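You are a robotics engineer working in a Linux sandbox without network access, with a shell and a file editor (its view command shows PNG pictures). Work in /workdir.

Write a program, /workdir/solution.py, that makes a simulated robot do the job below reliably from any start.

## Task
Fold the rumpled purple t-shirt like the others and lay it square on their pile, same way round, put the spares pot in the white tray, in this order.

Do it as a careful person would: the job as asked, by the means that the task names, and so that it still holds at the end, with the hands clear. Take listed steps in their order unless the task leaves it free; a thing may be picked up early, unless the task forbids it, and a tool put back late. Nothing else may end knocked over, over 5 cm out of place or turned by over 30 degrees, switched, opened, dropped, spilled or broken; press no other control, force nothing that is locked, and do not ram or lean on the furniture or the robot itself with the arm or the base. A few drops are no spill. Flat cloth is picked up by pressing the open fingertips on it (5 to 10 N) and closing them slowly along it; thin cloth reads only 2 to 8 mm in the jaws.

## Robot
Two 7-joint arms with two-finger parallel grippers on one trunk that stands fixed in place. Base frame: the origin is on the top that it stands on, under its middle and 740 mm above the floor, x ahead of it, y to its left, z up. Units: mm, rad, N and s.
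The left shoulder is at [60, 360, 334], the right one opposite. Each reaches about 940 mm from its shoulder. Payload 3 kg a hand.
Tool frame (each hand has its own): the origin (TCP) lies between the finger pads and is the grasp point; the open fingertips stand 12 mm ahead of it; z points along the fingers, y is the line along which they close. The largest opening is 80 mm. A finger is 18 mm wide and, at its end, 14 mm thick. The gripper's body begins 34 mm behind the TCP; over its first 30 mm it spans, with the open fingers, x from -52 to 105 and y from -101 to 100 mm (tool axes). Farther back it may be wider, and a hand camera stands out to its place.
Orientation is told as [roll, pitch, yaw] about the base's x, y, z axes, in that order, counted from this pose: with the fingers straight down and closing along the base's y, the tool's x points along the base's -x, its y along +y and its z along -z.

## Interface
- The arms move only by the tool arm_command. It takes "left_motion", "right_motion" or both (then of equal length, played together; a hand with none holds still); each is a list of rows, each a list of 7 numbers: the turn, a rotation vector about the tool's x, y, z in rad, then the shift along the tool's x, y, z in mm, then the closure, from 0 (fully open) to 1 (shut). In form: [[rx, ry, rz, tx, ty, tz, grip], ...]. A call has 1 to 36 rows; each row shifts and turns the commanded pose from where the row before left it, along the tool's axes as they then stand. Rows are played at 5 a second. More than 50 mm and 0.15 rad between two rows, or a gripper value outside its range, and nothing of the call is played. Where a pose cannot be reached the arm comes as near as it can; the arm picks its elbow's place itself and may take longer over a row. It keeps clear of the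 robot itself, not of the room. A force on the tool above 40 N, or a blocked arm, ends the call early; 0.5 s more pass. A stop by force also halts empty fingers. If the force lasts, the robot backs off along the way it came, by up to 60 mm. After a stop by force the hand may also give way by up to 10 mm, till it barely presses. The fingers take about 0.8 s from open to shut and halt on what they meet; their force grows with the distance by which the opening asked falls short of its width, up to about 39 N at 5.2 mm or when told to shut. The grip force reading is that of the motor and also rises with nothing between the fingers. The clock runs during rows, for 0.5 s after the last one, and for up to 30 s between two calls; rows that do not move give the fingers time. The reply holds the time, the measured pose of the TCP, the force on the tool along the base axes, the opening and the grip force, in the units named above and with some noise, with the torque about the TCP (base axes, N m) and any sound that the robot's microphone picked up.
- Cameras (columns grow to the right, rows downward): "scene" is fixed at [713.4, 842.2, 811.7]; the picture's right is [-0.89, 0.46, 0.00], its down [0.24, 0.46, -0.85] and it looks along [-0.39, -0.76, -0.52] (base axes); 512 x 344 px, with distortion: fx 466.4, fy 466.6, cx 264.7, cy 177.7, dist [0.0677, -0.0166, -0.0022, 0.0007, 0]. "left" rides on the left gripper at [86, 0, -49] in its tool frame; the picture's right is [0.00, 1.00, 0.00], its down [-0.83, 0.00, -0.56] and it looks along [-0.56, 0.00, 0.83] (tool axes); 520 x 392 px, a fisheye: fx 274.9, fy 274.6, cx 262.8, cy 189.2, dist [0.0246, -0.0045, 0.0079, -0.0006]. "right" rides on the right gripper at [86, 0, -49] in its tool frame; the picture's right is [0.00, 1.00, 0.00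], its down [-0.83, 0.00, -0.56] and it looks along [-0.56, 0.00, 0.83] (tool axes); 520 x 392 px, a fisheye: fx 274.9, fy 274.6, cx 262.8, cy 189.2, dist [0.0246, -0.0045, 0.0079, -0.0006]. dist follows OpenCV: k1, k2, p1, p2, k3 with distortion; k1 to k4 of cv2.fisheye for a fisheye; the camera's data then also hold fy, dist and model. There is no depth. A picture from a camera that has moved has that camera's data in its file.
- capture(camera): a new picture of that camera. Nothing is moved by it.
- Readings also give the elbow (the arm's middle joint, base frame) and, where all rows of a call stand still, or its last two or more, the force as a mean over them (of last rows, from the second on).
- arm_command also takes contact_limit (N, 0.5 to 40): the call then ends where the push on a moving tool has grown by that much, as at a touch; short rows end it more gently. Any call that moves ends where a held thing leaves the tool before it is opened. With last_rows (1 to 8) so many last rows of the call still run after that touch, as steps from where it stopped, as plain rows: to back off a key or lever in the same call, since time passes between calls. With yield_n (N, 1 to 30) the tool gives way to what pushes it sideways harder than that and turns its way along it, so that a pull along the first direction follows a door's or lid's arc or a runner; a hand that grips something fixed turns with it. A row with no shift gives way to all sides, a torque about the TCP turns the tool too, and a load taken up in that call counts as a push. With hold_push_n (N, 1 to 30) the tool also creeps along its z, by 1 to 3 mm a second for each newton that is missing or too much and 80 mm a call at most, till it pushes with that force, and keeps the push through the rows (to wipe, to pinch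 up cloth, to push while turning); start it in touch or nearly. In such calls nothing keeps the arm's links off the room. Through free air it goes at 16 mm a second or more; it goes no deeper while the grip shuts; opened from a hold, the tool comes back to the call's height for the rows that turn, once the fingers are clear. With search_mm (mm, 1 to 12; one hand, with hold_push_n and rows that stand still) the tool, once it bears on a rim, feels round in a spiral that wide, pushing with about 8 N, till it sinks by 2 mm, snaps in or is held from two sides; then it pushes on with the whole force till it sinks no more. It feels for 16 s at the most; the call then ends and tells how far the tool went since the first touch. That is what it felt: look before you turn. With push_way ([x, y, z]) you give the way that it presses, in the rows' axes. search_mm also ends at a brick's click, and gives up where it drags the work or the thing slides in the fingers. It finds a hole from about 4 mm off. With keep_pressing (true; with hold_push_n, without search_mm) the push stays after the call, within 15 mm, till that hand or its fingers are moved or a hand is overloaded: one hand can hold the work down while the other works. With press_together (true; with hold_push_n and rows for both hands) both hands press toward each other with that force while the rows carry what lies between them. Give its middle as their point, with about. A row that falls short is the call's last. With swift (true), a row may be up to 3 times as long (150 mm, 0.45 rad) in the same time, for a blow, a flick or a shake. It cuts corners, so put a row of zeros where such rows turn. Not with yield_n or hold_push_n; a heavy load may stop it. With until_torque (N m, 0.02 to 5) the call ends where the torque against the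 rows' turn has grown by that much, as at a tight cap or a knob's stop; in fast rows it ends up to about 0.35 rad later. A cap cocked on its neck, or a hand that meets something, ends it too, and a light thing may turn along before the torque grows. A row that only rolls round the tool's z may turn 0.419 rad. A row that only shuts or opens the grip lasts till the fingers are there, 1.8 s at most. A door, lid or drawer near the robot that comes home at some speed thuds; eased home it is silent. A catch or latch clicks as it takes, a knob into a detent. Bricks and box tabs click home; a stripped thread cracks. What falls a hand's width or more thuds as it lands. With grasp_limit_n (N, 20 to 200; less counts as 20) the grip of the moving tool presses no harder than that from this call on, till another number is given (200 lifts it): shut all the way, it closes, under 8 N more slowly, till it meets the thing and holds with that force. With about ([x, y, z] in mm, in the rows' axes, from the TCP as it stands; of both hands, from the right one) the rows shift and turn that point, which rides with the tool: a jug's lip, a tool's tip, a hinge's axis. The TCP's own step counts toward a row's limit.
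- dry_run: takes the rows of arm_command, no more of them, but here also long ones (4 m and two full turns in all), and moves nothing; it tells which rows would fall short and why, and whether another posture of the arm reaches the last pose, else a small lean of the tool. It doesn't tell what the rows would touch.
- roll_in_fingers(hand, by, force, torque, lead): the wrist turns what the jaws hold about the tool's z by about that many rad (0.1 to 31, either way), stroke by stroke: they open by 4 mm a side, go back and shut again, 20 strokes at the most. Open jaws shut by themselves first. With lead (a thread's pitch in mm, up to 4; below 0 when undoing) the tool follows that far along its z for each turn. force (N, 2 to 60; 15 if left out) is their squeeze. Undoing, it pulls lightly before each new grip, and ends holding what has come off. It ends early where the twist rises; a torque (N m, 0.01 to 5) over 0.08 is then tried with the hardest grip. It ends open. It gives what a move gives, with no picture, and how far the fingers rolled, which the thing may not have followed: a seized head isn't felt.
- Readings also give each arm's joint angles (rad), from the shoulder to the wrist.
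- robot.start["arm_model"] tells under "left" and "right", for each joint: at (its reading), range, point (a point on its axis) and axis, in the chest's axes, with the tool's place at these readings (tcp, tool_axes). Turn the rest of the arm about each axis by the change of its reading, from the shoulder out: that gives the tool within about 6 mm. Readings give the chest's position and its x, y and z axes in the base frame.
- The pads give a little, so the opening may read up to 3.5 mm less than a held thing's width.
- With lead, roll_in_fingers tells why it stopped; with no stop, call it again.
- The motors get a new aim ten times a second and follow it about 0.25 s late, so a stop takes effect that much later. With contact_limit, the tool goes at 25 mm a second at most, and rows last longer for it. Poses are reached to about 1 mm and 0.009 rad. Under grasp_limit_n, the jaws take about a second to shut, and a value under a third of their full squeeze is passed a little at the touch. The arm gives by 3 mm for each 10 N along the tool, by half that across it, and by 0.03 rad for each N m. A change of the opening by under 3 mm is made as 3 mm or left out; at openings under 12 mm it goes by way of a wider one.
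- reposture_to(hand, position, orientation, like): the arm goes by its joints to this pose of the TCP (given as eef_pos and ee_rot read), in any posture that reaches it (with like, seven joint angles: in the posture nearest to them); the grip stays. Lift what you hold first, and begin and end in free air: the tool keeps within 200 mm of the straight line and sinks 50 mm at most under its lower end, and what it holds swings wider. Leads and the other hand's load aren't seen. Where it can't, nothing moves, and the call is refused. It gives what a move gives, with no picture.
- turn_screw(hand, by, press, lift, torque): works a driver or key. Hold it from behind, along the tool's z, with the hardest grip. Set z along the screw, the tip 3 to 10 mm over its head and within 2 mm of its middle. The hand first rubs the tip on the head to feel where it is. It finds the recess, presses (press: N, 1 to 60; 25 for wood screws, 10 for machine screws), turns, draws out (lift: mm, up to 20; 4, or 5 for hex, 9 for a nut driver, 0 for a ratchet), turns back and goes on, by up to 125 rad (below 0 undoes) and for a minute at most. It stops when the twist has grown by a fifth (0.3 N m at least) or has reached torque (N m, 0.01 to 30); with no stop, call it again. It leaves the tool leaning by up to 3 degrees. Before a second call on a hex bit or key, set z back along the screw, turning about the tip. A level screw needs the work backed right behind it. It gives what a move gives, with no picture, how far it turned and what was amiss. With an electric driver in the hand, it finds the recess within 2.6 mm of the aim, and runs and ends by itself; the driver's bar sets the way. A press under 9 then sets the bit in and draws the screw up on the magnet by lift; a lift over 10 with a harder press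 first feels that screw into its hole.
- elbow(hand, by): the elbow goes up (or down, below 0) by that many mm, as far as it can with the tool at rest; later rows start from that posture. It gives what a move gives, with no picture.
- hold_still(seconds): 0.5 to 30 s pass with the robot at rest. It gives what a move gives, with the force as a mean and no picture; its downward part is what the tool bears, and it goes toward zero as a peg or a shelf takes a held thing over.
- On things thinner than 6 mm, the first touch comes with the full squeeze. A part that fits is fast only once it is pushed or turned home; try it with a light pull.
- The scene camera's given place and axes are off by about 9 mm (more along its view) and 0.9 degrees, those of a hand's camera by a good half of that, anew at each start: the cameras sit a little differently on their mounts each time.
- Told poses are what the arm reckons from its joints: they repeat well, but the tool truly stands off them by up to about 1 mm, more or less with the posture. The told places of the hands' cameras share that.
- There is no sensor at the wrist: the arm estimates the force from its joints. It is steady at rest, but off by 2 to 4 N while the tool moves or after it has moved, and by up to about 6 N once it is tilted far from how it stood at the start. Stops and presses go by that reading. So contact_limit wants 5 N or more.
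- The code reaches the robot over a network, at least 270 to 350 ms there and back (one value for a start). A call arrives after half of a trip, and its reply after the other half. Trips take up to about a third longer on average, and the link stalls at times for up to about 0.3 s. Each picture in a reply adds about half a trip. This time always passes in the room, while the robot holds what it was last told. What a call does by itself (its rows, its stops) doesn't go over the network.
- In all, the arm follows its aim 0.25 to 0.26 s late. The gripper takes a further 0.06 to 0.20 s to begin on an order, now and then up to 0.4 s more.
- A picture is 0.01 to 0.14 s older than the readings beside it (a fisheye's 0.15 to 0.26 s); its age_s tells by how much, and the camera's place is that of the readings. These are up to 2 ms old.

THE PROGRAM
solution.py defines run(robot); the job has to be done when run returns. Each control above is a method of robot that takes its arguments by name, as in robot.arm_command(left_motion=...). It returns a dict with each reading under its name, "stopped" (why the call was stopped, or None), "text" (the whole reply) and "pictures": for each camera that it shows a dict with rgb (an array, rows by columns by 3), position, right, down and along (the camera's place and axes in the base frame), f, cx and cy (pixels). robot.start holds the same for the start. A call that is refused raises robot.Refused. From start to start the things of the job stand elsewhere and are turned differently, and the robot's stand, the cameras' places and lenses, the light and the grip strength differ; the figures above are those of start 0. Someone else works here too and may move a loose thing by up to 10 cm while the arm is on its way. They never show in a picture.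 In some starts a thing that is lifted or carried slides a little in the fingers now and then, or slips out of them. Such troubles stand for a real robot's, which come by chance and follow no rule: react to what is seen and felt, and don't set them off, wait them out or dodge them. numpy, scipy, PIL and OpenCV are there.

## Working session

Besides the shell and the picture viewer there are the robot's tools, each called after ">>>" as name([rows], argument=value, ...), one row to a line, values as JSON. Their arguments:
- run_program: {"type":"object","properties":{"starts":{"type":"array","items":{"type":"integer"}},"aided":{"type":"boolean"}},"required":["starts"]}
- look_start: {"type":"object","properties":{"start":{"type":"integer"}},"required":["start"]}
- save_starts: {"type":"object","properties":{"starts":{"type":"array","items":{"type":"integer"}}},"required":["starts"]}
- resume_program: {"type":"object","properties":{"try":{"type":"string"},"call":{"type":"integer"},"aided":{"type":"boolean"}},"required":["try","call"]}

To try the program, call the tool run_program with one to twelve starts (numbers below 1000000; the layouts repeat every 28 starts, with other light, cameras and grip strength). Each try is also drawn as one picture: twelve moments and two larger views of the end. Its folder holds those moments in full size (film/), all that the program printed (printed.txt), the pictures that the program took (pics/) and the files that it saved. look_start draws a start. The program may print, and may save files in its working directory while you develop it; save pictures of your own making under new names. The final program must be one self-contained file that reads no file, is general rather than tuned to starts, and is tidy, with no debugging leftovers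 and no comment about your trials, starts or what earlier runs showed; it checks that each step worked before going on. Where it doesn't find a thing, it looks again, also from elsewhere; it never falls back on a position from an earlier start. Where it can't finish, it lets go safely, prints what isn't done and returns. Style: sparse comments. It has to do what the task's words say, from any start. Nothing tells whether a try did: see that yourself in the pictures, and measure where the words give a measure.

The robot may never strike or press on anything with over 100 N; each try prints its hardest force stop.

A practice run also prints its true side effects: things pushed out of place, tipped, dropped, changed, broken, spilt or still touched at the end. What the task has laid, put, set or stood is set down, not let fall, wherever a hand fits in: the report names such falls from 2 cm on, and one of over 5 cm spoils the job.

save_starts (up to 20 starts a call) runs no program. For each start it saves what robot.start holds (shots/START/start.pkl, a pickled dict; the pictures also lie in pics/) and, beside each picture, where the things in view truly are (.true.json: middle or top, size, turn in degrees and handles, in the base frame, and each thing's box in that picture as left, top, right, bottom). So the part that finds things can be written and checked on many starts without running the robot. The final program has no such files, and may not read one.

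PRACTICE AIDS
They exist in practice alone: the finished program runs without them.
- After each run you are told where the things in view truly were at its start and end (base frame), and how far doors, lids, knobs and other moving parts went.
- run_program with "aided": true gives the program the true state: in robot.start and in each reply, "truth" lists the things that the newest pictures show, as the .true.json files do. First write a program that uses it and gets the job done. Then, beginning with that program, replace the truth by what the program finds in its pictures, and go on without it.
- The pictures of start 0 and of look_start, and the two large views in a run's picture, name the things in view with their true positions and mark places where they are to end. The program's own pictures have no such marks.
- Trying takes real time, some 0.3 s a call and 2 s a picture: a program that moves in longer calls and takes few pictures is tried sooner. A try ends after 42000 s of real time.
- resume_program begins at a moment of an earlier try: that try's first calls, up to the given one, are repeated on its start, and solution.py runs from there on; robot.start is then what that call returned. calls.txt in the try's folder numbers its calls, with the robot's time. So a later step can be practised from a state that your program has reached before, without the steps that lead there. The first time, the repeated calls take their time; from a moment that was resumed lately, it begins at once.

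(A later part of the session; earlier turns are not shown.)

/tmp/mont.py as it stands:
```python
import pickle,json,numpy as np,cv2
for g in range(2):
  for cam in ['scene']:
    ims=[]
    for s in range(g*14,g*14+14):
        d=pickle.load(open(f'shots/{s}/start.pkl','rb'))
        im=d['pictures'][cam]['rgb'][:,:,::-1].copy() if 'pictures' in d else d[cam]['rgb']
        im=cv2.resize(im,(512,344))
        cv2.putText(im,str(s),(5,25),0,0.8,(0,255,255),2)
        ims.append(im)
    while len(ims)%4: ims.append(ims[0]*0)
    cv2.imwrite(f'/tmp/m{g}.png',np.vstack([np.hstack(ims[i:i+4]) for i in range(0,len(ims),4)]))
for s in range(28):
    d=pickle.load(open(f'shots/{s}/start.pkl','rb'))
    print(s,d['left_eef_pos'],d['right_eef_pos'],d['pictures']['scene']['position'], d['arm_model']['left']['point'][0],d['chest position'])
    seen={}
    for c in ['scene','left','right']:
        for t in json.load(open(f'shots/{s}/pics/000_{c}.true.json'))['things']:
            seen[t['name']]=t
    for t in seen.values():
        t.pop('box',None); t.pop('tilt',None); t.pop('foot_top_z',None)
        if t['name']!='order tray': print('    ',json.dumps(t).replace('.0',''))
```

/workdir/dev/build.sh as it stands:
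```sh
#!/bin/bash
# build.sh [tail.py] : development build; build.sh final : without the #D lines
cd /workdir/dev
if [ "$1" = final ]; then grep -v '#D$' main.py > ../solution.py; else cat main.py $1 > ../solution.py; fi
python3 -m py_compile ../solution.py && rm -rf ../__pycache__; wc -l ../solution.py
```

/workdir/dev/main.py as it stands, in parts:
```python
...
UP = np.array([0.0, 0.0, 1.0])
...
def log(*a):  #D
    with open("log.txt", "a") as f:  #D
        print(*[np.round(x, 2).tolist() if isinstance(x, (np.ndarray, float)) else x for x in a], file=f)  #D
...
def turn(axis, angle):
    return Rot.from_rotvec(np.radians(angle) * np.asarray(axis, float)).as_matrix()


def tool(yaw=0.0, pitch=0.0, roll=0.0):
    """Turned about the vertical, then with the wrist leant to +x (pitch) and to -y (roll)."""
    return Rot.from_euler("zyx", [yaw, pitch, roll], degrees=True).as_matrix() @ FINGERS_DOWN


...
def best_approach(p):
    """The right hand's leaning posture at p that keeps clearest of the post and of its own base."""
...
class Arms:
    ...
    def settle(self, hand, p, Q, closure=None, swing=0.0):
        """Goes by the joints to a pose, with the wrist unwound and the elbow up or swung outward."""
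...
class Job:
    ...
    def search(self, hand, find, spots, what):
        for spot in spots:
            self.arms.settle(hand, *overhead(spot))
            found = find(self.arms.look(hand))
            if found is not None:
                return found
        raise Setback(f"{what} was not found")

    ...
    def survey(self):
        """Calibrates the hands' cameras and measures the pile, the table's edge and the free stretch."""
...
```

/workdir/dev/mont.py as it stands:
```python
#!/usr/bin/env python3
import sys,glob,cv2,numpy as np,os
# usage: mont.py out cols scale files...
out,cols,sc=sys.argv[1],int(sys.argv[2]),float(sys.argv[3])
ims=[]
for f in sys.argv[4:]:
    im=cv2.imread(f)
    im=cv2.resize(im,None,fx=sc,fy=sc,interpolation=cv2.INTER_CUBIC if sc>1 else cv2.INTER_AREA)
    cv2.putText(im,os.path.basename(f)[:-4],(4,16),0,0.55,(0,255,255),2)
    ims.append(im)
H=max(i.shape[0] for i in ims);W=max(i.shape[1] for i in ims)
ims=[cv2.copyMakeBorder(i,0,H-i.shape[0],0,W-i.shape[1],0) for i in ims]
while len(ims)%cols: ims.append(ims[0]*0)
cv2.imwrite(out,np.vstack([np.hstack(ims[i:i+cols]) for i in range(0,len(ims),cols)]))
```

>>> run_program(starts=[0,4,7,12,13,14,16,20,22,23,25,27], aided=true)

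```text
start 0: the program ran to its end; ended at 66 s after 37 calls; force stops 0; side effects: none; picture: runs/022_start0/film.png
truly, at the start (base frame, mm): purple t-shirt middle [244.0, 104.0, 22.0], its own corners (two of the hem, then the upper outer ends) [[299.0, 110.0, 3.0], [238.0, 100.0, 2.0], [232.0, 173.0, 1.0], [248.0, -19.0, 2.0]], the middle of its top edge [189.0, 86.0, 2.0], 22% lying open; spares pot middle [40.0, -150.0, 17.0], turned 95.0 degrees; order tray top [315.0, -341.0, 4.0], turned -136.0 degrees; white tray middle [315.0, -341.0, 11.0], turned -136.0 degrees
truly, at the end (base frame, mm): purple t-shirt middle [244.0, 104.0, 22.0], its own corners (two of the hem, then the upper outer ends) [[299.0, 110.0, 3.0], [238.0, 100.0, 2.0], [232.0, 173.0, 1.0], [248.0, -19.0, 2.0]], the middle of its top edge [189.0, 86.0, 2.0], 22% lying open; spares pot middle [312.0, -348.0, 21.0], turned 85.0 degrees; order tray top [315.0, -341.0, 4.0], turned -136.0 degrees; folded purple t-shirt middle [275.0, 485.0, 31.0], turned 91.0 degrees; folded purple t-shirt middle [265.0, 481.0, 10.0], turned 89.0 degrees; white tray middle [315.0, -341.0, 11.0], turned -136.0 degrees

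start 4: the program ran to its end; ended at 113 s after 60 calls; force stops 0; side effects: none; picture: runs/022_start4/film.png
truly, at the start (base frame, mm): purple t-shirt middle [252.0, -136.0, 22.0], its own corners (two of the hem, then the upper outer ends) [[303.0, -112.0, 3.0], [248.0, -142.0, 2.0], [219.0, -74.0, 1.0], [297.0, -250.0, 2.0]], the middle of its top edge [207.0, -171.0, 2.0], 22% lying open; spares pot middle [251.0, -412.0, 17.0], turned -67.0 degrees; order tray top [132.0, -645.0, 4.0], turned 135.0 degrees; white tray middle [132.0, -645.0, 11.0], turned 135.0 degrees
truly, at the end (base frame, mm): purple t-shirt middle [252.0, -136.0, 22.0], its own corners (two of the hem, then the upper outer ends) [[303.0, -112.0, 3.0], [248.0, -142.0, 2.0], [219.0, -74.0, 1.0], [297.0, -250.0, 2.0]], the middle of its top edge [207.0, -171.0, 2.0], 22% lying open; spares pot middle [141.0, -652.0, 21.0], turned -67.0 degrees; order tray top [132.0, -645.0, 4.0], turned 135.0 degrees; folded purple t-shirt middle [275.0, 185.0, 31.0], turned 91.0 degrees; folded purple t-shirt middle [265.0, 181.0, 10.0], turned 89.0 degrees

start 7: the program ran to its end; ended at 69 s after 41 calls; force stops 0; side effects: none; picture: runs/022_start7/film.png
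truly, at the start (base frame, mm): purple t-shirt middle [321.0, -172.0, 22.0], its own corners (two of the hem, then the upper outer ends) [[367.0, -140.0, 3.0], [318.0, -179.0, 2.0], [277.0, -118.0, 1.0], [386.0, -277.0, 2.0]], the middle of its top edge [283.0, -215.0, 2.0], 22% lying open; spares pot middle [137.0, -615.0, 17.0], turned -33.0 degrees; order tray top [338.0, -449.0, 4.0], turned -4.0 degrees
truly, at the end (base frame, mm): purple t-shirt middle [321.0, -172.0, 22.0], its own corners (two of the hem, then the upper outer ends) [[367.0, -140.0, 3.0], [318.0, -179.0, 2.0], [277.0, -118.0, 1.0], [386.0, -277.0, 2.0]], the middle of its top edge [283.0, -215.0, 2.0], 22% lying open; spares pot middle [337.0, -450.0, 21.0], turned -33.0 degrees; order tray top [338.0, -449.0, 4.0], turned -4.0 degrees; folded purple t-shirt middle [275.0, 185.0, 31.0], turned 91.0 degrees; folded purple t-shirt middle [265.0, 181.0, 10.0], turned 89.0 degrees; white tray middle [338.0, -449.0, 11.0], turned -4.0 degrees

start 12: the program ran to its end; ended at 66 s after 37 calls; force stops 0; side effects: none; picture: runs/022_start12/film.png
truly, at the start (base frame, mm): purple t-shirt middle [284.0, 91.0, 22.0], its own corners (two of the hem, then the upper outer ends) [[339.0, 96.0, 3.0], [278.0, 87.0, 2.0], [273.0, 161.0, 1.0], [287.0, -32.0, 2.0]], the middle of its top edge [229.0, 73.0, 2.0], 22% lying open; spares pot middle [48.0, -167.0, 17.0], turned -101.0 degrees; order tray top [300.0, -258.0, 4.0], turned 111.0 degrees; white tray middle [300.0, -258.0, 11.0], turned 111.0 degrees
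truly, at the end (base frame, mm): purple t-shirt middle [284.0, 91.0, 22.0], its own corners (two of the hem, then the upper outer ends) [[339.0, 96.0, 3.0], [278.0, 87.0, 2.0], [273.0, 161.0, 1.0], [287.0, -32.0, 2.0]], the middle of its top edge [229.0, 73.0, 2.0], 22% lying open; spares pot middle [303.0, -264.0, 21.0], turned -166.0 degrees; order tray top [300.0, -258.0, 4.0], turned 111.0 degrees; folded purple t-shirt middle [275.0, 485.0, 31.0], turned 91.0 degrees; folded purple t-shirt middle [265.0, 481.0, 10.0], turned 89.0 degrees; white tray middle [300.0, -258.0, 11.0], turned 111.0 degrees

start 13: the program ran to its end; ended at 93 s after 61 calls; force stops 0; side effects: none; picture: runs/022_start13/film.png
truly, at the start (base frame, mm): purple t-shirt middle [280.0, 43.0, 22.0], its own corners (two of the hem, then the upper outer ends) [[334.0, 54.0, 3.0], [274.0, 39.0, 2.0], [263.0, 111.0, 1.0], [295.0, -79.0, 2.0]], the middle of its top edge [227.0, 20.0, 2.0], 22% lying open; spares pot middle [120.0, -233.0, 17.0], turned 157.0 degrees; order tray top [307.0, -194.0, 4.0], turned -44.0 degrees; white tray middle [307.0, -194.0, 11.0], turned -44.0 degrees
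truly, at the end (base frame, mm): purple t-shirt middle [280.0, 43.0, 22.0], its own corners (two of the hem, then the upper outer ends) [[334.0, 54.0, 3.0], [274.0, 39.0, 2.0], [263.0, 111.0, 1.0], [295.0, -79.0, 2.0]], the middle of its top edge [227.0, 20.0, 2.0], 22% lying open; spares pot middle [120.0, -233.0, 17.0], turned 157.0 degrees; order tray top [307.0, -194.0, 4.0], turned -44.0 degrees; white tray middle [307.0, -194.0, 11.0], turned -44.0 degrees; folded purple t-shirt middle [275.0, 485.0, 31.0], turned 91.0 degrees; folded purple t-shirt middle [265.0, 481.0, 10.0], turned 89.0 degrees

start 14: the program ran to its end; ended at 69 s after 39 calls; force stops 0; side effects: none; picture: runs/022_start14/film.png
truly, at the start (base frame, mm): purple t-shirt middle [300.0, -230.0, 22.0], its own corners (two of the hem, then the upper outer ends) [[355.0, -222.0, 3.0], [295.0, -234.0, 2.0], [286.0, -161.0, 1.0], [310.0, -352.0, 2.0]], the middle of its top edge [246.0, -251.0, 2.0], 22% lying open; spares pot middle [153.0, -620.0, 17.0], turned 41.0 degrees; order tray top [336.0, -552.0, 4.0], turned 117.0 degrees; white tray middle [336.0, -552.0, 11.0], turned 117.0 degrees
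truly, at the end (base frame, mm): purple t-shirt middle [300.0, -230.0, 22.0], its own corners (two of the hem, then the upper outer ends) [[355.0, -222.0, 3.0], [295.0, -234.0, 2.0], [286.0, -161.0, 1.0], [310.0, -352.0, 2.0]], the middle of its top edge [246.0, -251.0, 2.0], 22% lying open; spares pot middle [327.0, -558.0, 21.0], turned 41.0 degrees; order tray top [336.0, -552.0, 4.0], turned 117.0 degrees; folded purple t-shirt middle [275.0, 185.0, 31.0], turned 91.0 degrees; folded purple t-shirt middle [265.0, 181.0, 10.0], turned 89.0 degrees; white tray middle [336.0, -552.0, 11.0], turned 117.0 degrees

start 16: the program ran to its end; ended at 86 s after 49 calls; force stops 0; side effects: none; picture: runs/022_start16/film.png
truly, at the start (base frame, mm): purple t-shirt middle [277.0, 143.0, 22.0], its own corners (two of the hem, then the upper outer ends) [[330.0, 159.0, 3.0], [272.0, 138.0, 2.0], [253.0, 209.0, 1.0], [304.0, 23.0, 2.0]], the middle of its top edge [226.0, 115.0, 2.0], 22% lying open; spares pot middle [86.0, -82.0, 17.0], turned -57.0 degrees; order tray top [394.0, -273.0, 4.0], turned 95.0 degrees; white tray middle [394.0, -273.0, 11.0], turned 95.0 degrees
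truly, at the end (base frame, mm): purple t-shirt middle [277.0, 143.0, 22.0], its own corners (two of the hem, then the upper outer ends) [[330.0, 159.0, 3.0], [272.0, 138.0, 2.0], [253.0, 209.0, 1.0], [304.0, 23.0, 2.0]], the middle of its top edge [226.0, 115.0, 2.0], 22% lying open; spares pot middle [396.0, -275.0, 21.0], turned -63.0 degrees; order tray top [394.0, -273.0, 4.0], turned 95.0 degrees; folded purple t-shirt middle [275.0, 485.0, 31.0], turned 91.0 degrees; folded purple t-shirt middle [265.0, 481.0, 10.0], turned 89.0 degrees; white tray middle [394.0, -273.0, 11.0], turned 95.0 degrees

start 20: the program ran to its end; ended at 85 s after 47 calls; force stops 0; side effects: none; picture: runs/022_start20/film.png
truly, at the start (base frame, mm): purple t-shirt middle [286.0, 78.0, 22.0], its own corners (two of the hem, then the upper outer ends) [[340.0, 92.0, 3.0], [281.0, 73.0, 2.0], [265.0, 145.0, 1.0], [309.0, -43.0, 2.0]], the middle of its top edge [235.0, 52.0, 2.0], 22% lying open; spares pot middle [288.0, -369.0, 17.0], turned 28.0 degrees; order tray top [178.0, -149.0, 4.0], turned 20.0 degrees
truly, at the end (base frame, mm): purple t-shirt middle [286.0, 78.0, 22.0], its own corners (two of the hem, then the upper outer ends) [[340.0, 92.0, 3.0], [281.0, 73.0, 2.0], [265.0, 145.0, 1.0], [309.0, -43.0, 2.0]], the middle of its top edge [235.0, 52.0, 2.0], 22% lying open; spares pot middle [178.0, -156.0, 21.0], turned 34.0 degrees; order tray top [179.0, -150.0, 4.0], turned 20.0 degrees; folded purple t-shirt middle [275.0, 485.0, 31.0], turned 91.0 degrees; folded purple t-shirt middle [265.0, 481.0, 10.0], turned 89.0 degrees; white tray middle [179.0, -150.0, 11.0], turned 20.0 degrees

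start 22: the program ran to its end; ended at 107 s after 59 calls; force stops 0; side effects: none; picture: runs/022_start22/film.png
truly, at the start (base frame, mm): purple t-shirt middle [266.0, -175.0, 22.0], its own corners (two of the hem, then the upper outer ends) [[321.0, -166.0, 3.0], [261.0, -179.0, 2.0], [251.0, -106.0, 1.0], [277.0, -297.0, 2.0]], the middle of its top edge [212.0, -196.0, 2.0], 22% lying open; spares pot middle [54.0, -631.0, 17.0], turned 17.0 degrees; order tray top [228.0, -585.0, 4.0], turned 71.0 degrees; white tray middle [228.0, -585.0, 11.0], turned 71.0 degrees; folded purple t-shirt middle [275.0, 185.0, 31.0], turned 91.0 degrees; folded purple t-shirt middle [265.0, 181.0, 10.0], turned 89.0 degrees
truly, at the end (base frame, mm): purple t-shirt middle [266.0, -175.0, 22.0], its own corners (two of the hem, then the upper outer ends) [[321.0, -166.0, 3.0], [261.0, -179.0, 2.0], [251.0, -106.0, 1.0], [277.0, -297.0, 2.0]], the middle of its top edge [212.0, -196.0, 2.0], 22% lying open; spares pot middle [227.0, -586.0, 21.0], turned 21.0 degrees; order tray top [228.0, -585.0, 4.0], turned 71.0 degrees; folded purple t-shirt middle [275.0, 185.0, 31.0], turned 91.0 degrees; folded purple t-shirt middle [265.0, 181.0, 10.0], turned 89.0 degrees; white tray middle [228.0, -585.0, 11.0], turned 71.0 degrees

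start 23: the program ran to its end; ended at 65 s after 37 calls; force stops 0; side effects: none; picture: runs/022_start23/film.png
truly, at the start (base frame, mm): purple t-shirt middle [216.0, 87.0, 22.0], its own corners (two of the hem, then the upper outer ends) [[269.0, 103.0, 3.0], [211.0, 82.0, 2.0], [192.0, 153.0, 1.0], [244.0, -33.0, 2.0]], the middle of its top edge [165.0, 59.0, 2.0], 22% lying open; spares pot middle [146.0, -230.0, 17.0], turned 54.0 degrees; order tray top [189.0, -124.0, 4.0], turned 172.0 degrees; white tray middle [189.0, -124.0, 11.0], turned 172.0 degrees
truly, at the end (base frame, mm): purple t-shirt middle [216.0, 87.0, 22.0], its own corners (two of the hem, then the upper outer ends) [[269.0, 103.0, 3.0], [211.0, 82.0, 2.0], [192.0, 153.0, 1.0], [244.0, -33.0, 2.0]], the middle of its top edge [165.0, 59.0, 2.0], 22% lying open; spares pot middle [198.0, -130.0, 21.0], turned 4.0 degrees; order tray top [189.0, -125.0, 4.0], turned 172.0 degrees; folded purple t-shirt middle [275.0, 485.0, 31.0], turned 91.0 degrees; folded purple t-shirt middle [265.0, 481.0, 10.0], turned 89.0 degrees; white tray middle [189.0, -125.0, 11.0], turned 172.0 degrees

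start 25: the program ran to its end; ended at 76 s after 46 calls; force stops 0; side effects: none; picture: runs/022_start25/film.png
truly, at the start (base frame, mm): purple t-shirt middle [225.0, 71.0, 22.0], its own corners (two of the hem, then the upper outer ends) [[275.0, 96.0, 3.0], [221.0, 65.0, 2.0], [190.0, 132.0, 1.0], [272.0, -42.0, 2.0]], the middle of its top edge [180.0, 35.0, 2.0], 22% lying open; spares pot middle [48.0, -115.0, 17.0], turned -36.0 degrees; order tray top [289.0, -287.0, 4.0], turned 112.0 degrees; white tray middle [289.0, -287.0, 11.0], turned 112.0 degrees
truly, at the end (base frame, mm): purple t-shirt middle [225.0, 71.0, 22.0], its own corners (two of the hem, then the upper outer ends) [[275.0, 96.0, 3.0], [221.0, 65.0, 2.0], [190.0, 132.0, 1.0], [272.0, -42.0, 2.0]], the middle of its top edge [180.0, 35.0, 2.0], 22% lying open; spares pot middle [291.0, -288.0, 21.0], turned -113.0 degrees; order tray top [289.0, -287.0, 4.0], turned 112.0 degrees; folded purple t-shirt middle [275.0, 485.0, 31.0], turned 91.0 degrees; folded purple t-shirt middle [265.0, 481.0, 10.0], turned 89.0 degrees; white tray middle [289.0, -287.0, 11.0], turned 112.0 degrees

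start 27: the program ran to its end; ended at 64 s after 35 calls; force stops 0; side effects: none; picture: runs/022_start27/film.png
truly, at the start (base frame, mm): purple t-shirt middle [306.0, 72.0, 22.0], its own corners (two of the hem, then the upper outer ends) [[361.0, 72.0, 3.0], [300.0, 68.0, 2.0], [302.0, 142.0, 1.0], [297.0, -51.0, 2.0]], the middle of its top edge [249.0, 59.0, 2.0], 22% lying open; spares pot middle [245.0, -368.0, 17.0], turned -82.0 degrees; order tray top [205.0, -147.0, 4.0], turned 155.0 degrees; white tray middle [205.0, -147.0, 11.0], turned 155.0 degrees
truly, at the end (base frame, mm): purple t-shirt middle [306.0, 72.0, 22.0], its own corners (two of the hem, then the upper outer ends) [[361.0, 72.0, 3.0], [300.0, 68.0, 2.0], [302.0, 142.0, 1.0], [297.0, -51.0, 2.0]], the middle of its top edge [249.0, 59.0, 2.0], 22% lying open; spares pot middle [209.0, -161.0, 21.0], turned -80.0 degrees; order tray top [205.0, -150.0, 4.0], turned 155.0 degrees; folded purple t-shirt middle [275.0, 485.0, 31.0], turned 91.0 degrees; folded purple t-shirt middle [265.0, 481.0, 10.0], turned 89.0 degrees; white tray middle [205.0, -150.0, 11.0], turned 155.0 degrees
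```

```bash
cd /workdir/runs; for s in 0 4 7 12 13 14 16 20 22 23 25 27; do echo "== $s"; grep -E "calibrate|^survey|   pile" 022_start$s/log.txt | sed 's/ mount.*//' | cut -c1-170; done
```

```text
== 0
   calibrate [-2.41, 1.41, 0.92] [0.04, 0.34, -0.24] [45.05, -145.03, 293.17, 483.5, 40.1, 472.39] 1.93 ['+++', '+++', '+++', '-++']
   calibrate [-1.81, 2.65, 1.3] [0.14, 0.17, 0.02] [45.71, -151.52, 8029.18, 367.59, 41.0, 474.94] 2.12 ['+-+', '+-+', '+-+', '+-+']
   pile [292.65, 483.47] (array([278.4, 484.5]), 219, 182)
survey edge 473.0 pile [278.45, 484.5] [1.0, 0.02] side 387.5 end 372.5 pot [48.9, -151.29]
== 4
   calibrate [3.75, 2.31, 0.94] [0.26, 0.3, -0.12] [251.43, -404.46, 292.46, 182.36, 39.53, 468.78] 1.99 ['+++', '+++', '+++', '-++']
   calibrate [-0.19, -0.22, 5.89] [-0.11, -0.18, -0.04] [251.59, -412.74, 293.72, 180.47, 41.0, 471.9] 2.15 ['+++', '+-+', '+-+', '+-+']
   pile [292.43, 182.03] (array([277.5, 183.5]), 216, 179)
survey edge 470.0 pile [277.49, 183.5] [1.0, 0.03] side 86.5 end 80.04 pot [250.86, -410.43]
== 7
   calibrate [-1.05, -1.68, -0.08] [-0.06, 0.19, -0.18] [142.2, -603.92, 292.98, 183.55, 40.05, 471.08] 1.87 ['-++', '+++', '-++', '-++']
   calibrate [1.44, 0.06, -0.82] [-0.15, -0.24, -0.06] [140.09, -614.56, 291.24, 177.01, 41.0, 470.2] 2.35 ['+++', '+-+', '+-+', '+-+']
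   pile [292.96, 183.5] (array([277.9, 184.5]), 219, 181)
survey edge 471.0 pile [277.91, 184.54] [1.0, 0.03] side 87.54 end 73.77 pot [138.1, -615.64]
== 12
   calibrate [-0.99, -2.47, -2.65] [-0.52, 0.17, -0.3] [50.08, -162.47, 291.94, 482.18, 36.51, 469.79] 1.57 ['+++', '+++', '+++', '-++']
   calibrate [0.93, -2.38, 0.66] [-0.25, -0.1, 0.05] [49.24, -168.18, 17562.74, -300.4, 41.0, 474.14] 1.61 ['+-+', '+-+', '+-+', '+-+']
   pile [292.2, 482.8] (array([278., 484.]), 216, 179)
survey edge 470.0 pile [278.03, 484.01] [1.0, 0.02] side 387.01 end 372.01 pot [49.44, -167.97]
== 13
   calibrate [-1.85, 4.97, -4.64] [0.47, -0.15, -0.73] [126.4, -223.41, 292.17, 481.26, 36.94, 469.13] 3.1 ['+++', '+++', '-++', '-++']
   calibrate [-0.72, -1.66, -0.61] [0.04, -0.16, -0.01] [120.88, -234.15, 45598.97, 5051.49, 41.0, 469.56] 2.26 ['+-+', '+-+', '+-+', '+-+']
   pile [291.38, 482.76] (array([276.7, 483.9]), 215, 178)
survey edge 469.0 pile [276.74, 483.86] [1.0, 0.03] side 386.86 end 371.86 pot [119.84, -234.14]
== 14
   calibrate [6.28, 1.68, 1.87] [0.19, -0.08, 0.24] [152.48, -632.29, 293.94, 184.73, 40.42, 476.34] 2.46 ['-++', '+++', '+++', '-++']
   calibrate [2.6, 0.83, 3.52] [0.03, -0.42, -0.16] [150.48, -620.77, 292.34, 184.2, 41.0, 472.15] 1.81 ['+++', '+-+', '+-+', '+-+']
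   pile [292.95, 184.16] (array([278. , 185.9]), 225, 186)
survey edge 475.0 pile [277.98, 185.93] [1.0, 0.03] side 88.93 end 73.93 pot [149.25, -621.09]
== 16
   calibrate [2.93, 4.09, -1.34] [0.26, 0.09, 0.51] [83.13, -81.08, 291.78, 483.16, 39.5, 470.99] 2.67 ['+++', '+++', '-++', '+++']
   calibrate [-0.39, 4.17, 0.58] [0.22, -0.09, 0.08] [90.77, -85.05, -14533.68, -5228.46, 41.0, 468.86] 2.77 ['+-+', '+-+', '+-+', '+-+']
   pile [291.33, 482.44] (array([276.6, 483.5]), 219, 182)
survey edge 471.0 pile [276.58, 483.46] [1.0, 0.02] side 386.46 end 371.46 pot [91.94, -86.6]
== 20
   calibrate [4.85, 6.41, 2.63] [0.39, -0.14, -0.17] [287.24, -360.75, 292.89, 483.11, 39.9, 471.03] 2.23 ['+++', '-++', '+++', '-++']
   calibrate [-3.41, 1.73, 1.55] [0.05, 0.13, 0.13] [284.94, -371.94, -7754.18, -7683.68, 41.0, 470.2] 1.86 ['+-+', '+-+', '+-+', '+-+']
   pile [292.82, 482.46] (array([278., 483.]), 218, 182)
survey edge 471.0 pile [277.97, 483.04] [1.0, 0.02] side 386.04 end 381.21 pot [284.77, -372.97]
== 22
   calibrate [-0.04, 4.11, 0.65] [0.32, 0.25, 0.27] [61.12, -616.93, 292.36, 182.49, 40.07, 469.79] 2.41 ['-++', '+++', '-++', '-++']
   calibrate [2.89, 1.38, -0.25] [0.13, -0.27, 0.34] [53.64, -630.64, 289.08, 177.01, 41.0, 467.29] 1.56 ['+++', '+-+', '+-+', '+-+']
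   pile [292.3, 182.28] (array([277.8, 183.6]), 217, 179)
survey edge 468.0 pile [277.77, 183.62] [1.0, 0.03] side 86.62 end 71.62 pot [55.86, -631.02]
== 23
   calibrate [2.92, 3.08, 0.03] [0.18, -0.22, 0.06] [145.65, -228.26, 292.21, 485.01, 37.81, 471.36] 2.75 ['+++', '+++', '-++', '-++']
   calibrate [-1.44, -0.34, -0.16] [0.17, 0.06, 0.13] [145.44, -229.24, -21397.52, 1604.43, 41.0, 472.97] 2.35 ['+-+', '+-+', '+-+', '+-+']
   pile [291.6, 484.78] (array([277.3, 485.2]), 219, 182)
survey edge 472.0 pile [277.3, 485.17] [1.0, 0.02] side 388.17 end 388.17 pot [144.39, -229.03]
== 25
   calibrate [6.78, 0.15, -7.06] [0.47, -0.22, 0.62] [47.39, -110.59, 292.88, 482.13, 37.16, 471.0] 2.9 ['+++', '+++', '+++', '+++']
   calibrate [-4.52, -1.96, 0.44] [0.09, -0.08, -0.15] [51.28, -118.02, 5945.08, -8233.05, 41.0, 468.08] 2.24 ['+-+', '+-+', '+-+', '+-+']
   pile [292.5, 481.87] (array([278. , 483.6]), 218, 180)
survey edge 470.0 pile [278.05, 483.57] [1.0, 0.02] side 386.57 end 371.57 pot [49.99, -117.51]
== 27
   calibrate [2.8, -4.82, -1.12] [0.4, 0.15, 0.24] [240.7, -361.97, 292.1, 482.17, 38.64, 468.84] 2.1 ['+++', '+++', '+++', '-++']
   calibrate [-3.48, -3.73, -0.53] [-0.16, 0.0, 0.2] [243.63, -367.62, 32404.6, -298.8, 41.0, 470.19] 1.79 ['+-+', '+-+', '+-+', '+-+']
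   pile [292.78, 482.51] (array([277.9, 484.3]), 217, 180)
survey edge 470.0 pile [277.89, 484.29] [1.0, 0.03] side 387.29 end 383.22 pot [243.76, -368.14]
```

```bash
cd /workdir/runs; for s in 4 7 13 14 16 20 22 25 27; do echo "== $s"; sed -n '/^survey/,$p' 022_start$s/log.txt | tail -n +2 | grep -vE "^  [lr] " | cut -c1-260; done
```

```text
== 4
   tray 0.64 [144.0, -652.0]
STEP pot [251.22, -410.39] [144.0, -652.0] 124.38 233.24
pot [251.22, -410.39] [251.84, -412.18] -0.0
pot close [254.81, -411.63]
   tray 0.55 None
tray again None
   TEXT stopped in row 6 (right hand): the force on the tool changed by as much as was asked; the commanded pose now lies on the row's line, as far along as the tool got ["stopped in row 6 (right hand): the force on the tool changed by as much as was asked; th
placed at [144.5, -651.7, 28.9]
   tray 0.55 None
   tray 0.55 None
   tray 0.55 None
   tray 0.55 None
SETBACK the tray was not found
   tray 0.55 None
   tray 0.55 None
   tray 0.55 None
   tray 0.55 None
SETBACK the tray was not found
   tray 0.55 None
   tray 0.55 None
   tray 0.55 None
   tray 0.55 None
SETBACK the tray was not found
== 7
   tray 0.72 [338.0, -450.0]
STEP pot [138.03, -615.28] [338.0, -450.0] 187.96 -178.82
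pot [138.03, -615.28] [135.22, -615.04] -0.0
pot close [137.1, -614.85]
   tray 0.55 None
tray again None
   TEXT stopped in row 6 (right hand): the force on the tool changed by as much as was asked; the commanded pose now lies on the row's line, as far along as the tool got ["stopped in row 6 (right hand): the force on the tool changed by as much as was asked; th
placed at [337.9, -449.9, 28.9]
   tray 0.61 [336.0, -456.0]
STEP pot [336.75, -456.47] [336.0, -456.0] 0.75 0.47
== 13
   tray 0.79 [304.0, -196.0]
STEP pot [120.04, -233.74] [304.0, -196.0] 106.11 -154.94
pot [120.04, -233.74] [118.71, -234.13] 60.0
pot close [119.35, -232.19]
   TEXT out of reach ["right hand out of reach, approached as far as the arm can: row 4 (row 4: the arm would meet the robot's body; short by 13.0 mm and 0.0 rad)"]
SETBACK a move ended early (out of reach)
   tray 0.76 [302.0, -196.0]
STEP pot [119.9, -233.59] [302.0, -196.0] 104.88 -153.54
pot [119.9, -233.59] [118.55, -234.24] 60.0
pot close [119.46, -232.19]
   TEXT out of reach ["right hand out of reach, approached as far as the arm can: row 4 (row 4: the arm would meet the robot's body; short by 13.0 mm and 0.0 rad)"]
SETBACK a move ended early (out of reach)
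   tray 0.76 [302.0, -196.0]
STEP pot [119.92, -234.12] [302.0, -196.0] 104.5 -153.9
pot [119.92, -234.12] [118.32, -234.19] 60.0
pot close [119.59, -232.41]
   TEXT out of reach ["right hand out of reach, approached as far as the arm can: row 4 (row 4: the arm would meet the robot's body; short by 13.0 mm and 0.0 rad)"]
SETBACK a move ended early (out of reach)
   tray 0.77 [304.0, -196.0]
STEP pot [119.9, -233.96] [304.0, -196.0] 106.06 -155.19
pot [119.9, -233.96] [118.44, -234.24] 60.0
pot close [119.44, -232.19]
   TEXT out of reach ["right hand out of reach, approached as far as the arm can: row 4 (row 4: the arm would meet the robot's body; short by 13.0 mm and 0.0 rad)"]
SETBACK a move ended early (out of reach)
== 14
   tray 0.67 [330.0, -558.0]
STEP pot [148.65, -620.71] [330.0, -558.0] 9.79 -191.63
pot [148.65, -620.71] [152.74, -620.51] -0.0
pot close [156.38, -620.54]
   tray 0.55 None
tray again None
   TEXT stopped in row 6 (right hand): the force on the tool changed by as much as was asked; the commanded pose now lies on the row's line, as far along as the tool got ["stopped in row 6 (right hand): the force on the tool changed by as much as was asked; th
placed at [329.9, -558.5, 28.7]
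   tray 0.55 None
   tray 0.55 None
   tray 0.66 [336.0, -558.0]
STEP pot [325.62, -558.93] [336.0, -558.0] 3.71 -9.74
== 16
   tray 0.78 [392.0, -276.0]
STEP pot [92.73, -88.02] [392.0, -276.0] 198.31 -292.53
pot [92.73, -88.02] [81.79, -81.39] 5.0
pot close [83.33, -81.68]
   TEXT stopped in row 5 (right hand): the held thing left the tool; the commanded pose is now the measured one ['stopped in row 5 (right hand): the held thing left the tool; the commanded pose is now the measured one']
SETBACK a move ended early (stopped in row 5 (right hand): the held thing left the tool; the commanded pose is now the measured one)
   tray 0.77 [394.0, -274.0]
STEP pot [94.81, -85.28] [394.0, -274.0] 218.96 -277.82
pot [94.81, -85.28] [84.35, -80.14] 10.0
pot close [86.25, -80.16]
   tray 0.55 None
tray again None
   TEXT stopped in row 6 (right hand): the force on the tool changed by as much as was asked; the commanded pose now lies on the row's line, as far along as the tool got ["stopped in row 6 (right hand): the force on the tool changed by as much as was asked; th
placed at [394.1, -274.4, 28.6]
   tray 0.65 [388.0, -276.0]
STEP pot [395.8, -275.01] [388.0, -276.0] 0.72 7.83
== 20
   tray 0.7 [178.0, -156.0]
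STEP pot [285.21, -372.72] [178.0, -156.0] 26.63 240.32
pot [285.21, -372.72] [284.59, -369.27] -0.0
pot close [287.49, -369.68]
   tray 0.55 None
tray again None
   TEXT stopped in row 6 (right hand): the force on the tool changed by as much as was asked; the commanded pose now lies on the row's line, as far along as the tool got ["stopped in row 6 (right hand): the force on the tool changed by as much as was asked; th
placed at [178.1, -155.9, 28.5]
   tray 0.55 None
   tray 0.55 None
   tray 0.55 None
   tray 0.55 None
SETBACK the tray was not found
   tray 0.55 None
   tray 0.58 [174.0, -148.0]
STEP pot [172.13, -155.08] [174.0, -148.0] -4.18 6.01
== 22
   tray 0.71 [226.0, -586.0]
STEP pot [54.87, -631.38] [226.0, -586.0] -96.04 -148.73
pot [54.87, -631.38] [50.57, -630.66] -5.0
pot close [53.33, -630.54]
   tray 0.55 None
tray again None
   TEXT stopped in row 6 (right hand): the force on the tool changed by as much as was asked; the commanded pose now lies on the row's line, as far along as the tool got ["stopped in row 6 (right hand): the force on the tool changed by as much as was asked; th
placed at [226.5, -585.6, 28.9]
   tray 0.55 None
   tray 0.55 None
   tray 0.55 None
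   tray 0.55 None
SETBACK the tray was not found
   tray 0.55 None
   tray 0.55 None
   tray 0.55 None
   tray 0.55 None
SETBACK the tray was not found
   tray 0.55 None
   tray 0.55 None
   tray 0.56 [226.0, -590.0]
STEP pot [220.97, -586.89] [226.0, -590.0] 1.0 -5.83
== 25
   tray 0.8 [292.0, -286.0]
STEP pot [49.61, -117.46] [292.0, -286.0] 257.74 -143.97
pot [49.61, -117.46] [44.52, -114.69] -5.0
pot close [91.7, -156.42]
SETBACK the pot is not where it was
   tray 0.83 [290.0, -288.0]
STEP pot [119.57, -182.68] [290.0, -288.0] 161.5 -118.56
pot [119.57, -182.68] [118.19, -184.56] 75.0
pot close [118.82, -182.98]
   tray 0.55 None
tray again None
   TEXT stopped in row 6 (right hand): the force on the tool changed by as much as was asked; the commanded pose now lies on the row's line, as far along as the tool got ["stopped in row 6 (right hand): the force on the tool changed by as much as was asked; th
placed at [289.6, -287.7, 29.0]
   tray 0.62 [290.0, -288.0]
STEP pot [288.26, -287.88] [290.0, -288.0] 0.77 -1.57
== 27
   tray 0.77 [212.0, -158.0]
STEP pot [243.52, -368.33] [212.0, -158.0] -114.35 -179.32
pot [243.52, -368.33] [244.27, -366.61] -0.0
pot close [246.92, -366.8]
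   tray 0.55 None
tray again None
   TEXT stopped in row 6 (right hand): the force on the tool changed by as much as was asked; the commanded pose now lies on the row's line, as far along as the tool got ["stopped in row 6 (right hand): the force on the tool changed by as much as was asked; th
placed at [212.3, -158.1, 28.9]
   tray 0.57 [210.0, -158.0]
STEP pot [206.72, -157.66] [210.0, -158.0] 3.14 -1.03
```

```bash
cd /workdir/dev; cat > tail_dry.py <<'E'


def run(robot):
    job = Job(robot); arms = job.arms
    try:
        job.survey()
        first = True
        for pot in ([119.5, -232], [146, -230], [100, -215], [48, -167], [200, -400]):
            grip = np.array([*pot, 25.0])
            Q = best_approach(grip)
            arms.settle("right", grip - 110 * Q[:, 2] + 15 * UP, Q, 0.0)
            for lean in (32, 38, 44):
                out = ""
                for az in range(-30, 100, 10):
                    Q = turn(UP, az) @ tool(0, lean)
                    poses = [arms.aim["right"][:2], (grip - 110 * Q[:, 2] + 15 * UP, Q), (grip, Q)]
                    rows = [[float(x) for x in (*Rot.from_matrix(R.T @ Q).as_rotvec(), *(R.T @ (q - p)), 0)] for (p, R), (q, Q) in zip(poses, poses[1:])]
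                    r = robot.dry_run(right_motion=rows)
                    log("DRY", pot, lean, az, {k: v for k, v in r.items() if k != "truth"} if first else r["text"])
                    first = False
    except Exception:
        import traceback
        log(traceback.format_exc()[-900:])
E
./build.sh tail_dry.py
```

```text
898 ../solution.py
```

>>> run_program(starts=[13], aided=true)

```text
start 13: the program ran to its end; ended at 107 s after 215 calls; force stops 0; side effects: none; picture: runs/023_start13/film.png
truly, at the start (base frame, mm): purple t-shirt middle [280.0, 43.0, 22.0], its own corners (two of the hem, then the upper outer ends) [[334.0, 54.0, 3.0], [274.0, 39.0, 2.0], [263.0, 111.0, 1.0], [295.0, -79.0, 2.0]], the middle of its top edge [227.0, 20.0, 2.0], 22% lying open; spares pot middle [120.0, -233.0, 17.0], turned 157.0 degrees; order tray top [307.0, -194.0, 4.0], turned -44.0 degrees; white tray middle [307.0, -194.0, 11.0], turned -44.0 degrees
truly, at the end (base frame, mm): purple t-shirt middle [280.0, 43.0, 22.0], its own corners (two of the hem, then the upper outer ends) [[334.0, 54.0, 3.0], [274.0, 39.0, 2.0], [263.0, 111.0, 1.0], [295.0, -79.0, 2.0]], the middle of its top edge [227.0, 20.0, 2.0], 22% lying open; spares pot middle [120.0, -233.0, 17.0], turned 157.0 degrees; order tray top [307.0, -194.0, 4.0], turned -44.0 degrees; white tray middle [307.0, -194.0, 11.0], turned -44.0 degrees; folded purple t-shirt middle [275.0, 485.0, 31.0], turned 91.0 degrees; folded purple t-shirt middle [265.0, 481.0, 10.0], turned 89.0 degrees
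```

```bash
cd /workdir/runs; grep -A2 DRY 023_start13/log.txt | head -8 | cut -c1-700; grep DRY 023_start13/log.txt | cut -d' ' -f6- | sed 's/[0-9.]\+/N/g' | sort | uniq -c | sort -rn | cut -c1-330 | head; tail -3 023_start13/log.txt | cut -c1-200
```

```text
DRY [119.5, -232] 32 -30 {'stopped': None, 'text': 'right hand would fall short: row 1, 2 (row 1: joint 2, 4 at its end (1 is at the shoulder); short by 19.0 mm and 0.332 rad; no clear posture reaches the last pose from here)', 'right hand would fall short': 'row 1, 2 (row 1: joint 2, 4 at its end (1 is at the shoulder); short by 19.0 mm and 0.332 rad; no clear posture reaches the last pose from here)', 'pictures': {}}
DRY [119.5, -232] 32 -20 right hand would fall short: row 1, 2 (row 1: joint 2, 4 at its end (1 is at the shoulder); short by 8.0 mm and 0.14 rad; no clear posture reaches the last pose from here)
DRY [119.5, -232] 32 -10 right hand would fall short: row 2 (row 2: joint 2, 4 at its end (1 is at the shoulder); short by 113.0 mm and 0.0 rad; no clear posture reaches the last pose from here)
DRY [119.5, -232] 32 0 right hand would fall short: row 2 (row 2: joint 2, 4 at its end (1 is at the shoulder); short by 79.0 mm and 0.0 rad; no clear posture reaches the last pose from here)
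DRY [119.5, -232] 32 10 right hand would fall short: row 2 (row 2: the arm would meet the robot's body; short by 37.0 mm and 0.0 rad; no clear posture reaches the last pose from here)
DRY [119.5, -232] 32 20 right hand would fall short: row 2 (row 2: the arm would meet the robot's body; short by 23.0 mm and 0.0 rad; no clear posture reaches the last pose from here; it does with the tool turned by [-0.209, -0.07, 0.14] rad about the base axes)
DRY [119.5, -232] 32 30 right hand would fall short: row 2 (row 2: the arm would meet the robot's body; short by 36.0 mm and 0.0 rad; no clear posture reaches the last pose from here; it does with the tool turned by [-0.227, 0.087, 0.105] rad about the base axes)
DRY [119.5, -232] 32 40 right hand would fall short: row 2 (row 2: the arm would meet the robot's body; short by 38.0 mm and 0.0 rad; no clear posture reaches the last pose from here; it does with the tool turned by [-0.244, 0.035, 0.105] rad about the base axes)
     81 every row is in reach
     27 right hand would fall short: row N (row N: the arm would meet the robot's body; short by N mm and N rad; no clear posture reaches the last pose from here; it does with the tool turned by [-N, N, N] rad about the base axes)
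     25 right hand would fall short: row N (row N: the arm would meet the robot's body; short by N mm and N rad; no clear posture reaches the last pose from here; it does with the tool turned by [-N, -N, N] rad about the base axes)
     18 right hand would fall short: row N (row N: the arm would meet the robot's body; short by N mm and N rad; no clear posture reaches the last pose from here)
     13 right hand would fall short: row N, N (row N: the arm would meet the robot's body; short by N mm and N rad; no clear posture reaches the last pose from here)
      5 right hand would fall short: row N, N (row N: the arm would meet the robot's body; short by N mm and N rad; another posture of the arm reaches the last pose)
      5 right hand would fall short: row N, N (row N: joint N, N at its end (N is at the shoulder); short by N mm and N rad; no clear posture reaches the last pose from here)
      4 right hand would fall short: row N, N (row N: joint N at its end (N is at the shoulder); short by N mm and N rad; no clear posture reaches the last pose from here; it does with the tool turned by [-N, N, N] rad about the base axes)
      4 right hand would fall short: row N (row N: joint N, N at its end (N is at the shoulder); short by N mm and N rad; no clear posture reaches the last pose from here)
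      3 right hand would fall short: row N (row N: joint N at its end (N is at the shoulder); short by N mm and N rad; no clear posture reaches the last pose from here; it does with the tool turned by [-N, -N, N] rad about the base axes)
DRY [200, -400] 44 70 right hand would fall short: row 2 (row 2: the arm would meet the robot's body; short by 105.0 mm and 0.0 rad; no clear posture reaches the last pose from here)
DRY [200, -400] 44 80 right hand would fall short: row 1, 2 (row 1: the arm would meet the robot's body; short by 9.0 mm and 0.14 rad; no clear posture reaches the last pose from here)
DRY [200, -400] 44 90 right hand would fall short: row 1, 2 (row 1: the arm would meet the robot's body; short by 30.0 mm and 0.471 rad; no clear posture reaches the last pose from here)
```

```bash
cd /workdir/runs; python3 - <<'E'
import re,collections
T=collections.OrderedDict()
for l in open('023_start13/log.txt'):
    m=re.match(r'DRY (\[.*?\]) (\d+) (-?\d+) (.*)',l)
    if m:
        t=m[4]; T.setdefault((m[1],m[2]),[]).append('  ok' if 'every row' in t else '  P ' if 'another posture' in t else ('%3.0f'%float(re.search(r'short by ([\d.]+)',t)[1]))+('b' if 'body' in t else 'j'))
print(' '*20,' '.join('%4d'%a for a in range(-30,100,10)))
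for k,v in T.items(): print('%-17s'%k[0],k[1],' '.join(v))
E
grep -E "^  r |TEXT" 022_start16/log.txt | sed -n '8,16p' | cut -c1-190;  grep -E "^  r " 022_start27/log.txt | tail -9 | cut -c1-190
cd ../dev; ./mont.py /tmp/a.png 3 1.0 $(ls ../runs/022_start27/pics/*right.png | tail -6)
```

```text
                      -30  -20  -10    0   10   20   30   40   50   60   70   80   90
[119.5, -232]     32  19j   8j 113j  79j  37b  23b  36b  38b  40b  38b  38b  40b  40b
[119.5, -232]     38  15b 113b  85b  53b  34b   ok  14b  18b  19b  17b  17b  19b  19b
[119.5, -232]     44  10b 102b  69b  48b  32b   ok   ok   ok   ok   ok   ok   ok   ok
[146, -230]       32   8b 110b  46b  11b   ok   ok   8b  31j  26j  10b  31j  10b   ok
[146, -230]       38 109b  69b  33b   ok   ok   ok   ok   ok   ok   ok   ok   ok   ok
[146, -230]       44  91b  56b  23b   ok   ok   ok   ok   ok   ok   ok   ok   ok   ok
[100, -215]       32  25j  15j   4j  99j  49j  17b   ok   9b  19b  23b  20b  21b  23b
[100, -215]       38  21b   6b 109b  73b  37b   6b   ok   ok   ok   ok   ok   ok   ok
[100, -215]       44  22b 120b  94b  58b  27b   ok   ok   ok   ok   ok   ok   ok   ok
[48, -167]        32  32j  21j  10j 123j  33b   ok   ok   ok   ok   ok   ok   ok   P 
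[48, -167]        38  31j  17j 121j  79b  19b   ok   ok   ok   ok   ok   ok   P    P 
[48, -167]        44  30b  15b 119b  63b   9b   ok   ok   ok   ok   ok   P    P    P 
[200, -400]       32  24b  21b  23b  24b  19b   6b   ok 100b 123b  11b  22b  33b  42b
[200, -400]       38   ok   ok   ok   ok   ok   ok   ok  19b  56b  85b 113j  14j  38b
[200, -400]       44   ok   ok   ok   ok   ok   ok   ok  18b  35b  78j 105b   9b  30b
  r n=1 t=34.5 [160.2, -82.2, 126.8] off [0.01, -0.08, 0.12] w 80.0 F [-0.3, 0.8, -0.8] q [0.9, -0.1, 0.1, 2.8, 0.6, 1.0, 0.4]
  r n=2 t=36.2 [115.7, -78.9, 69.3] off [0.18, -0.46, 0.96] w 80.0 F [1.4, 1.8, 0.6] q [1.0, 0.1, 0.2, 2.8, 0.8, 0.8, 0.3]
  r n=4 t=39.7 [82.9, -81.3, 24.9] off [-0.43, 0.38, -0.1] w 80.0 F [-0.4, 0.6, 2.2] q [1.0, 0.3, 0.3, 2.8, 1.0, 0.6, 0.2]
  r n=3 t=43.5 [83.0, -81.5, 24.9] off [-0.33, 0.18, -0.1] w 36.9 F [0.4, 1.0, 2.5] q [1.0, 0.3, 0.3, 2.8, 1.0, 0.6, 0.2]
  r n=20 t=45.6 [140.5, -82.0, 59.0] off [-251.5, 194.0, 0.0] w 17.1 F [-1.3, 0.4, -1.1] q [0.9, 0.2, 0.2, 2.8, 0.8, 0.8, 0.3]
   TEXT stopped in row 5 (right hand): the held thing left the tool; the commanded pose is now the measured one ['stopped in row 5 (right hand): the held thing left the tool; the commanded p
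  r n=4 t=47.9 [207.5, -77.3, 176.0] off [-0.24, -0.57, 0.1] w 80.0 F [-2.0, 1.0, 0.1] q [0.8, -0.1, 0.1, 2.7, 0.5, 1.2, 0.4]
  r settle t=49.7 [404.1, -268.7, 331.5] q [0.4, -0.2, -0.2, 2.3, 0.1, 1.7, 0.2] None
  r n=1 t=52.0 [404.2, -268.6, 331.4] off [0.3, -0.06, 0.11] w 49.9 F [-1.1, 1.0, -1.3] q [0.5, -0.2, -0.2, 2.3, 0.1, 1.7, 0.2]
  r n=4 t=42.5 [246.9, -366.3, 25.4] off [-0.02, 0.5, 0.4] w 80.1 F [0.6, -2.7, -0.4] q [0.0, 0.2, -0.0, 2.9, -0.0, 0.7, -0.0]
  r n=3 t=44.7 [247.0, -366.3, 25.5] off [0.08, 0.5, 0.5] w 36.6 F [0.7, -2.8, -0.3] q [0.0, 0.2, -0.0, 2.9, -0.0, 0.7, -0.0]
  r n=15 t=48.6 [211.9, -157.7, 59.5] off [-0.1, 0.3, 0.5] w 36.6 F [0.3, -3.6, -1.4] q [0.3, 0.1, 0.4, 2.8, 0.5, 0.8, 0.2]
  r n=6 t=52.7 [212.3, -158.1, 28.9] off [0.3, -0.1, 1.9] w 36.6 F [-0.9, -2.9, 0.9] q [0.3, 0.3, 0.4, 2.8, 0.5, 0.7, 0.2]
  r n=3 t=54.5 [212.3, -158.0, 29.0] off [0.0, 0.1, 0.1] w 55.5 F [-0.9, -2.4, 0.7] q [0.3, 0.3, 0.4, 2.8, 0.5, 0.7, 0.2]
  r n=6 t=56.6 [266.6, -157.9, 190.4] off [-0.81, 0.1, 0.48] w 55.5 F [-0.6, -2.6, -2.3] q [0.3, -0.2, 0.3, 2.7, 0.4, 1.3, 0.3]
  r settle t=58.7 [402.9, -256.8, 331.6] q [0.6, -0.2, -0.3, 2.3, 0.1, 1.7, 0.2] None
  r n=1 t=60.1 [402.9, -256.6, 331.4] off [0.0, 0.18, 0.11] w 47.4 F [-0.8, -1.8, -1.5] q [0.6, -0.2, -0.3, 2.3, 0.1, 1.7, 0.2]
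  r settle t=62.9 [402.9, -256.6, 331.4] q [0.6, -0.2, -0.3, 2.3, 0.1, 1.7, 0.2] None
```

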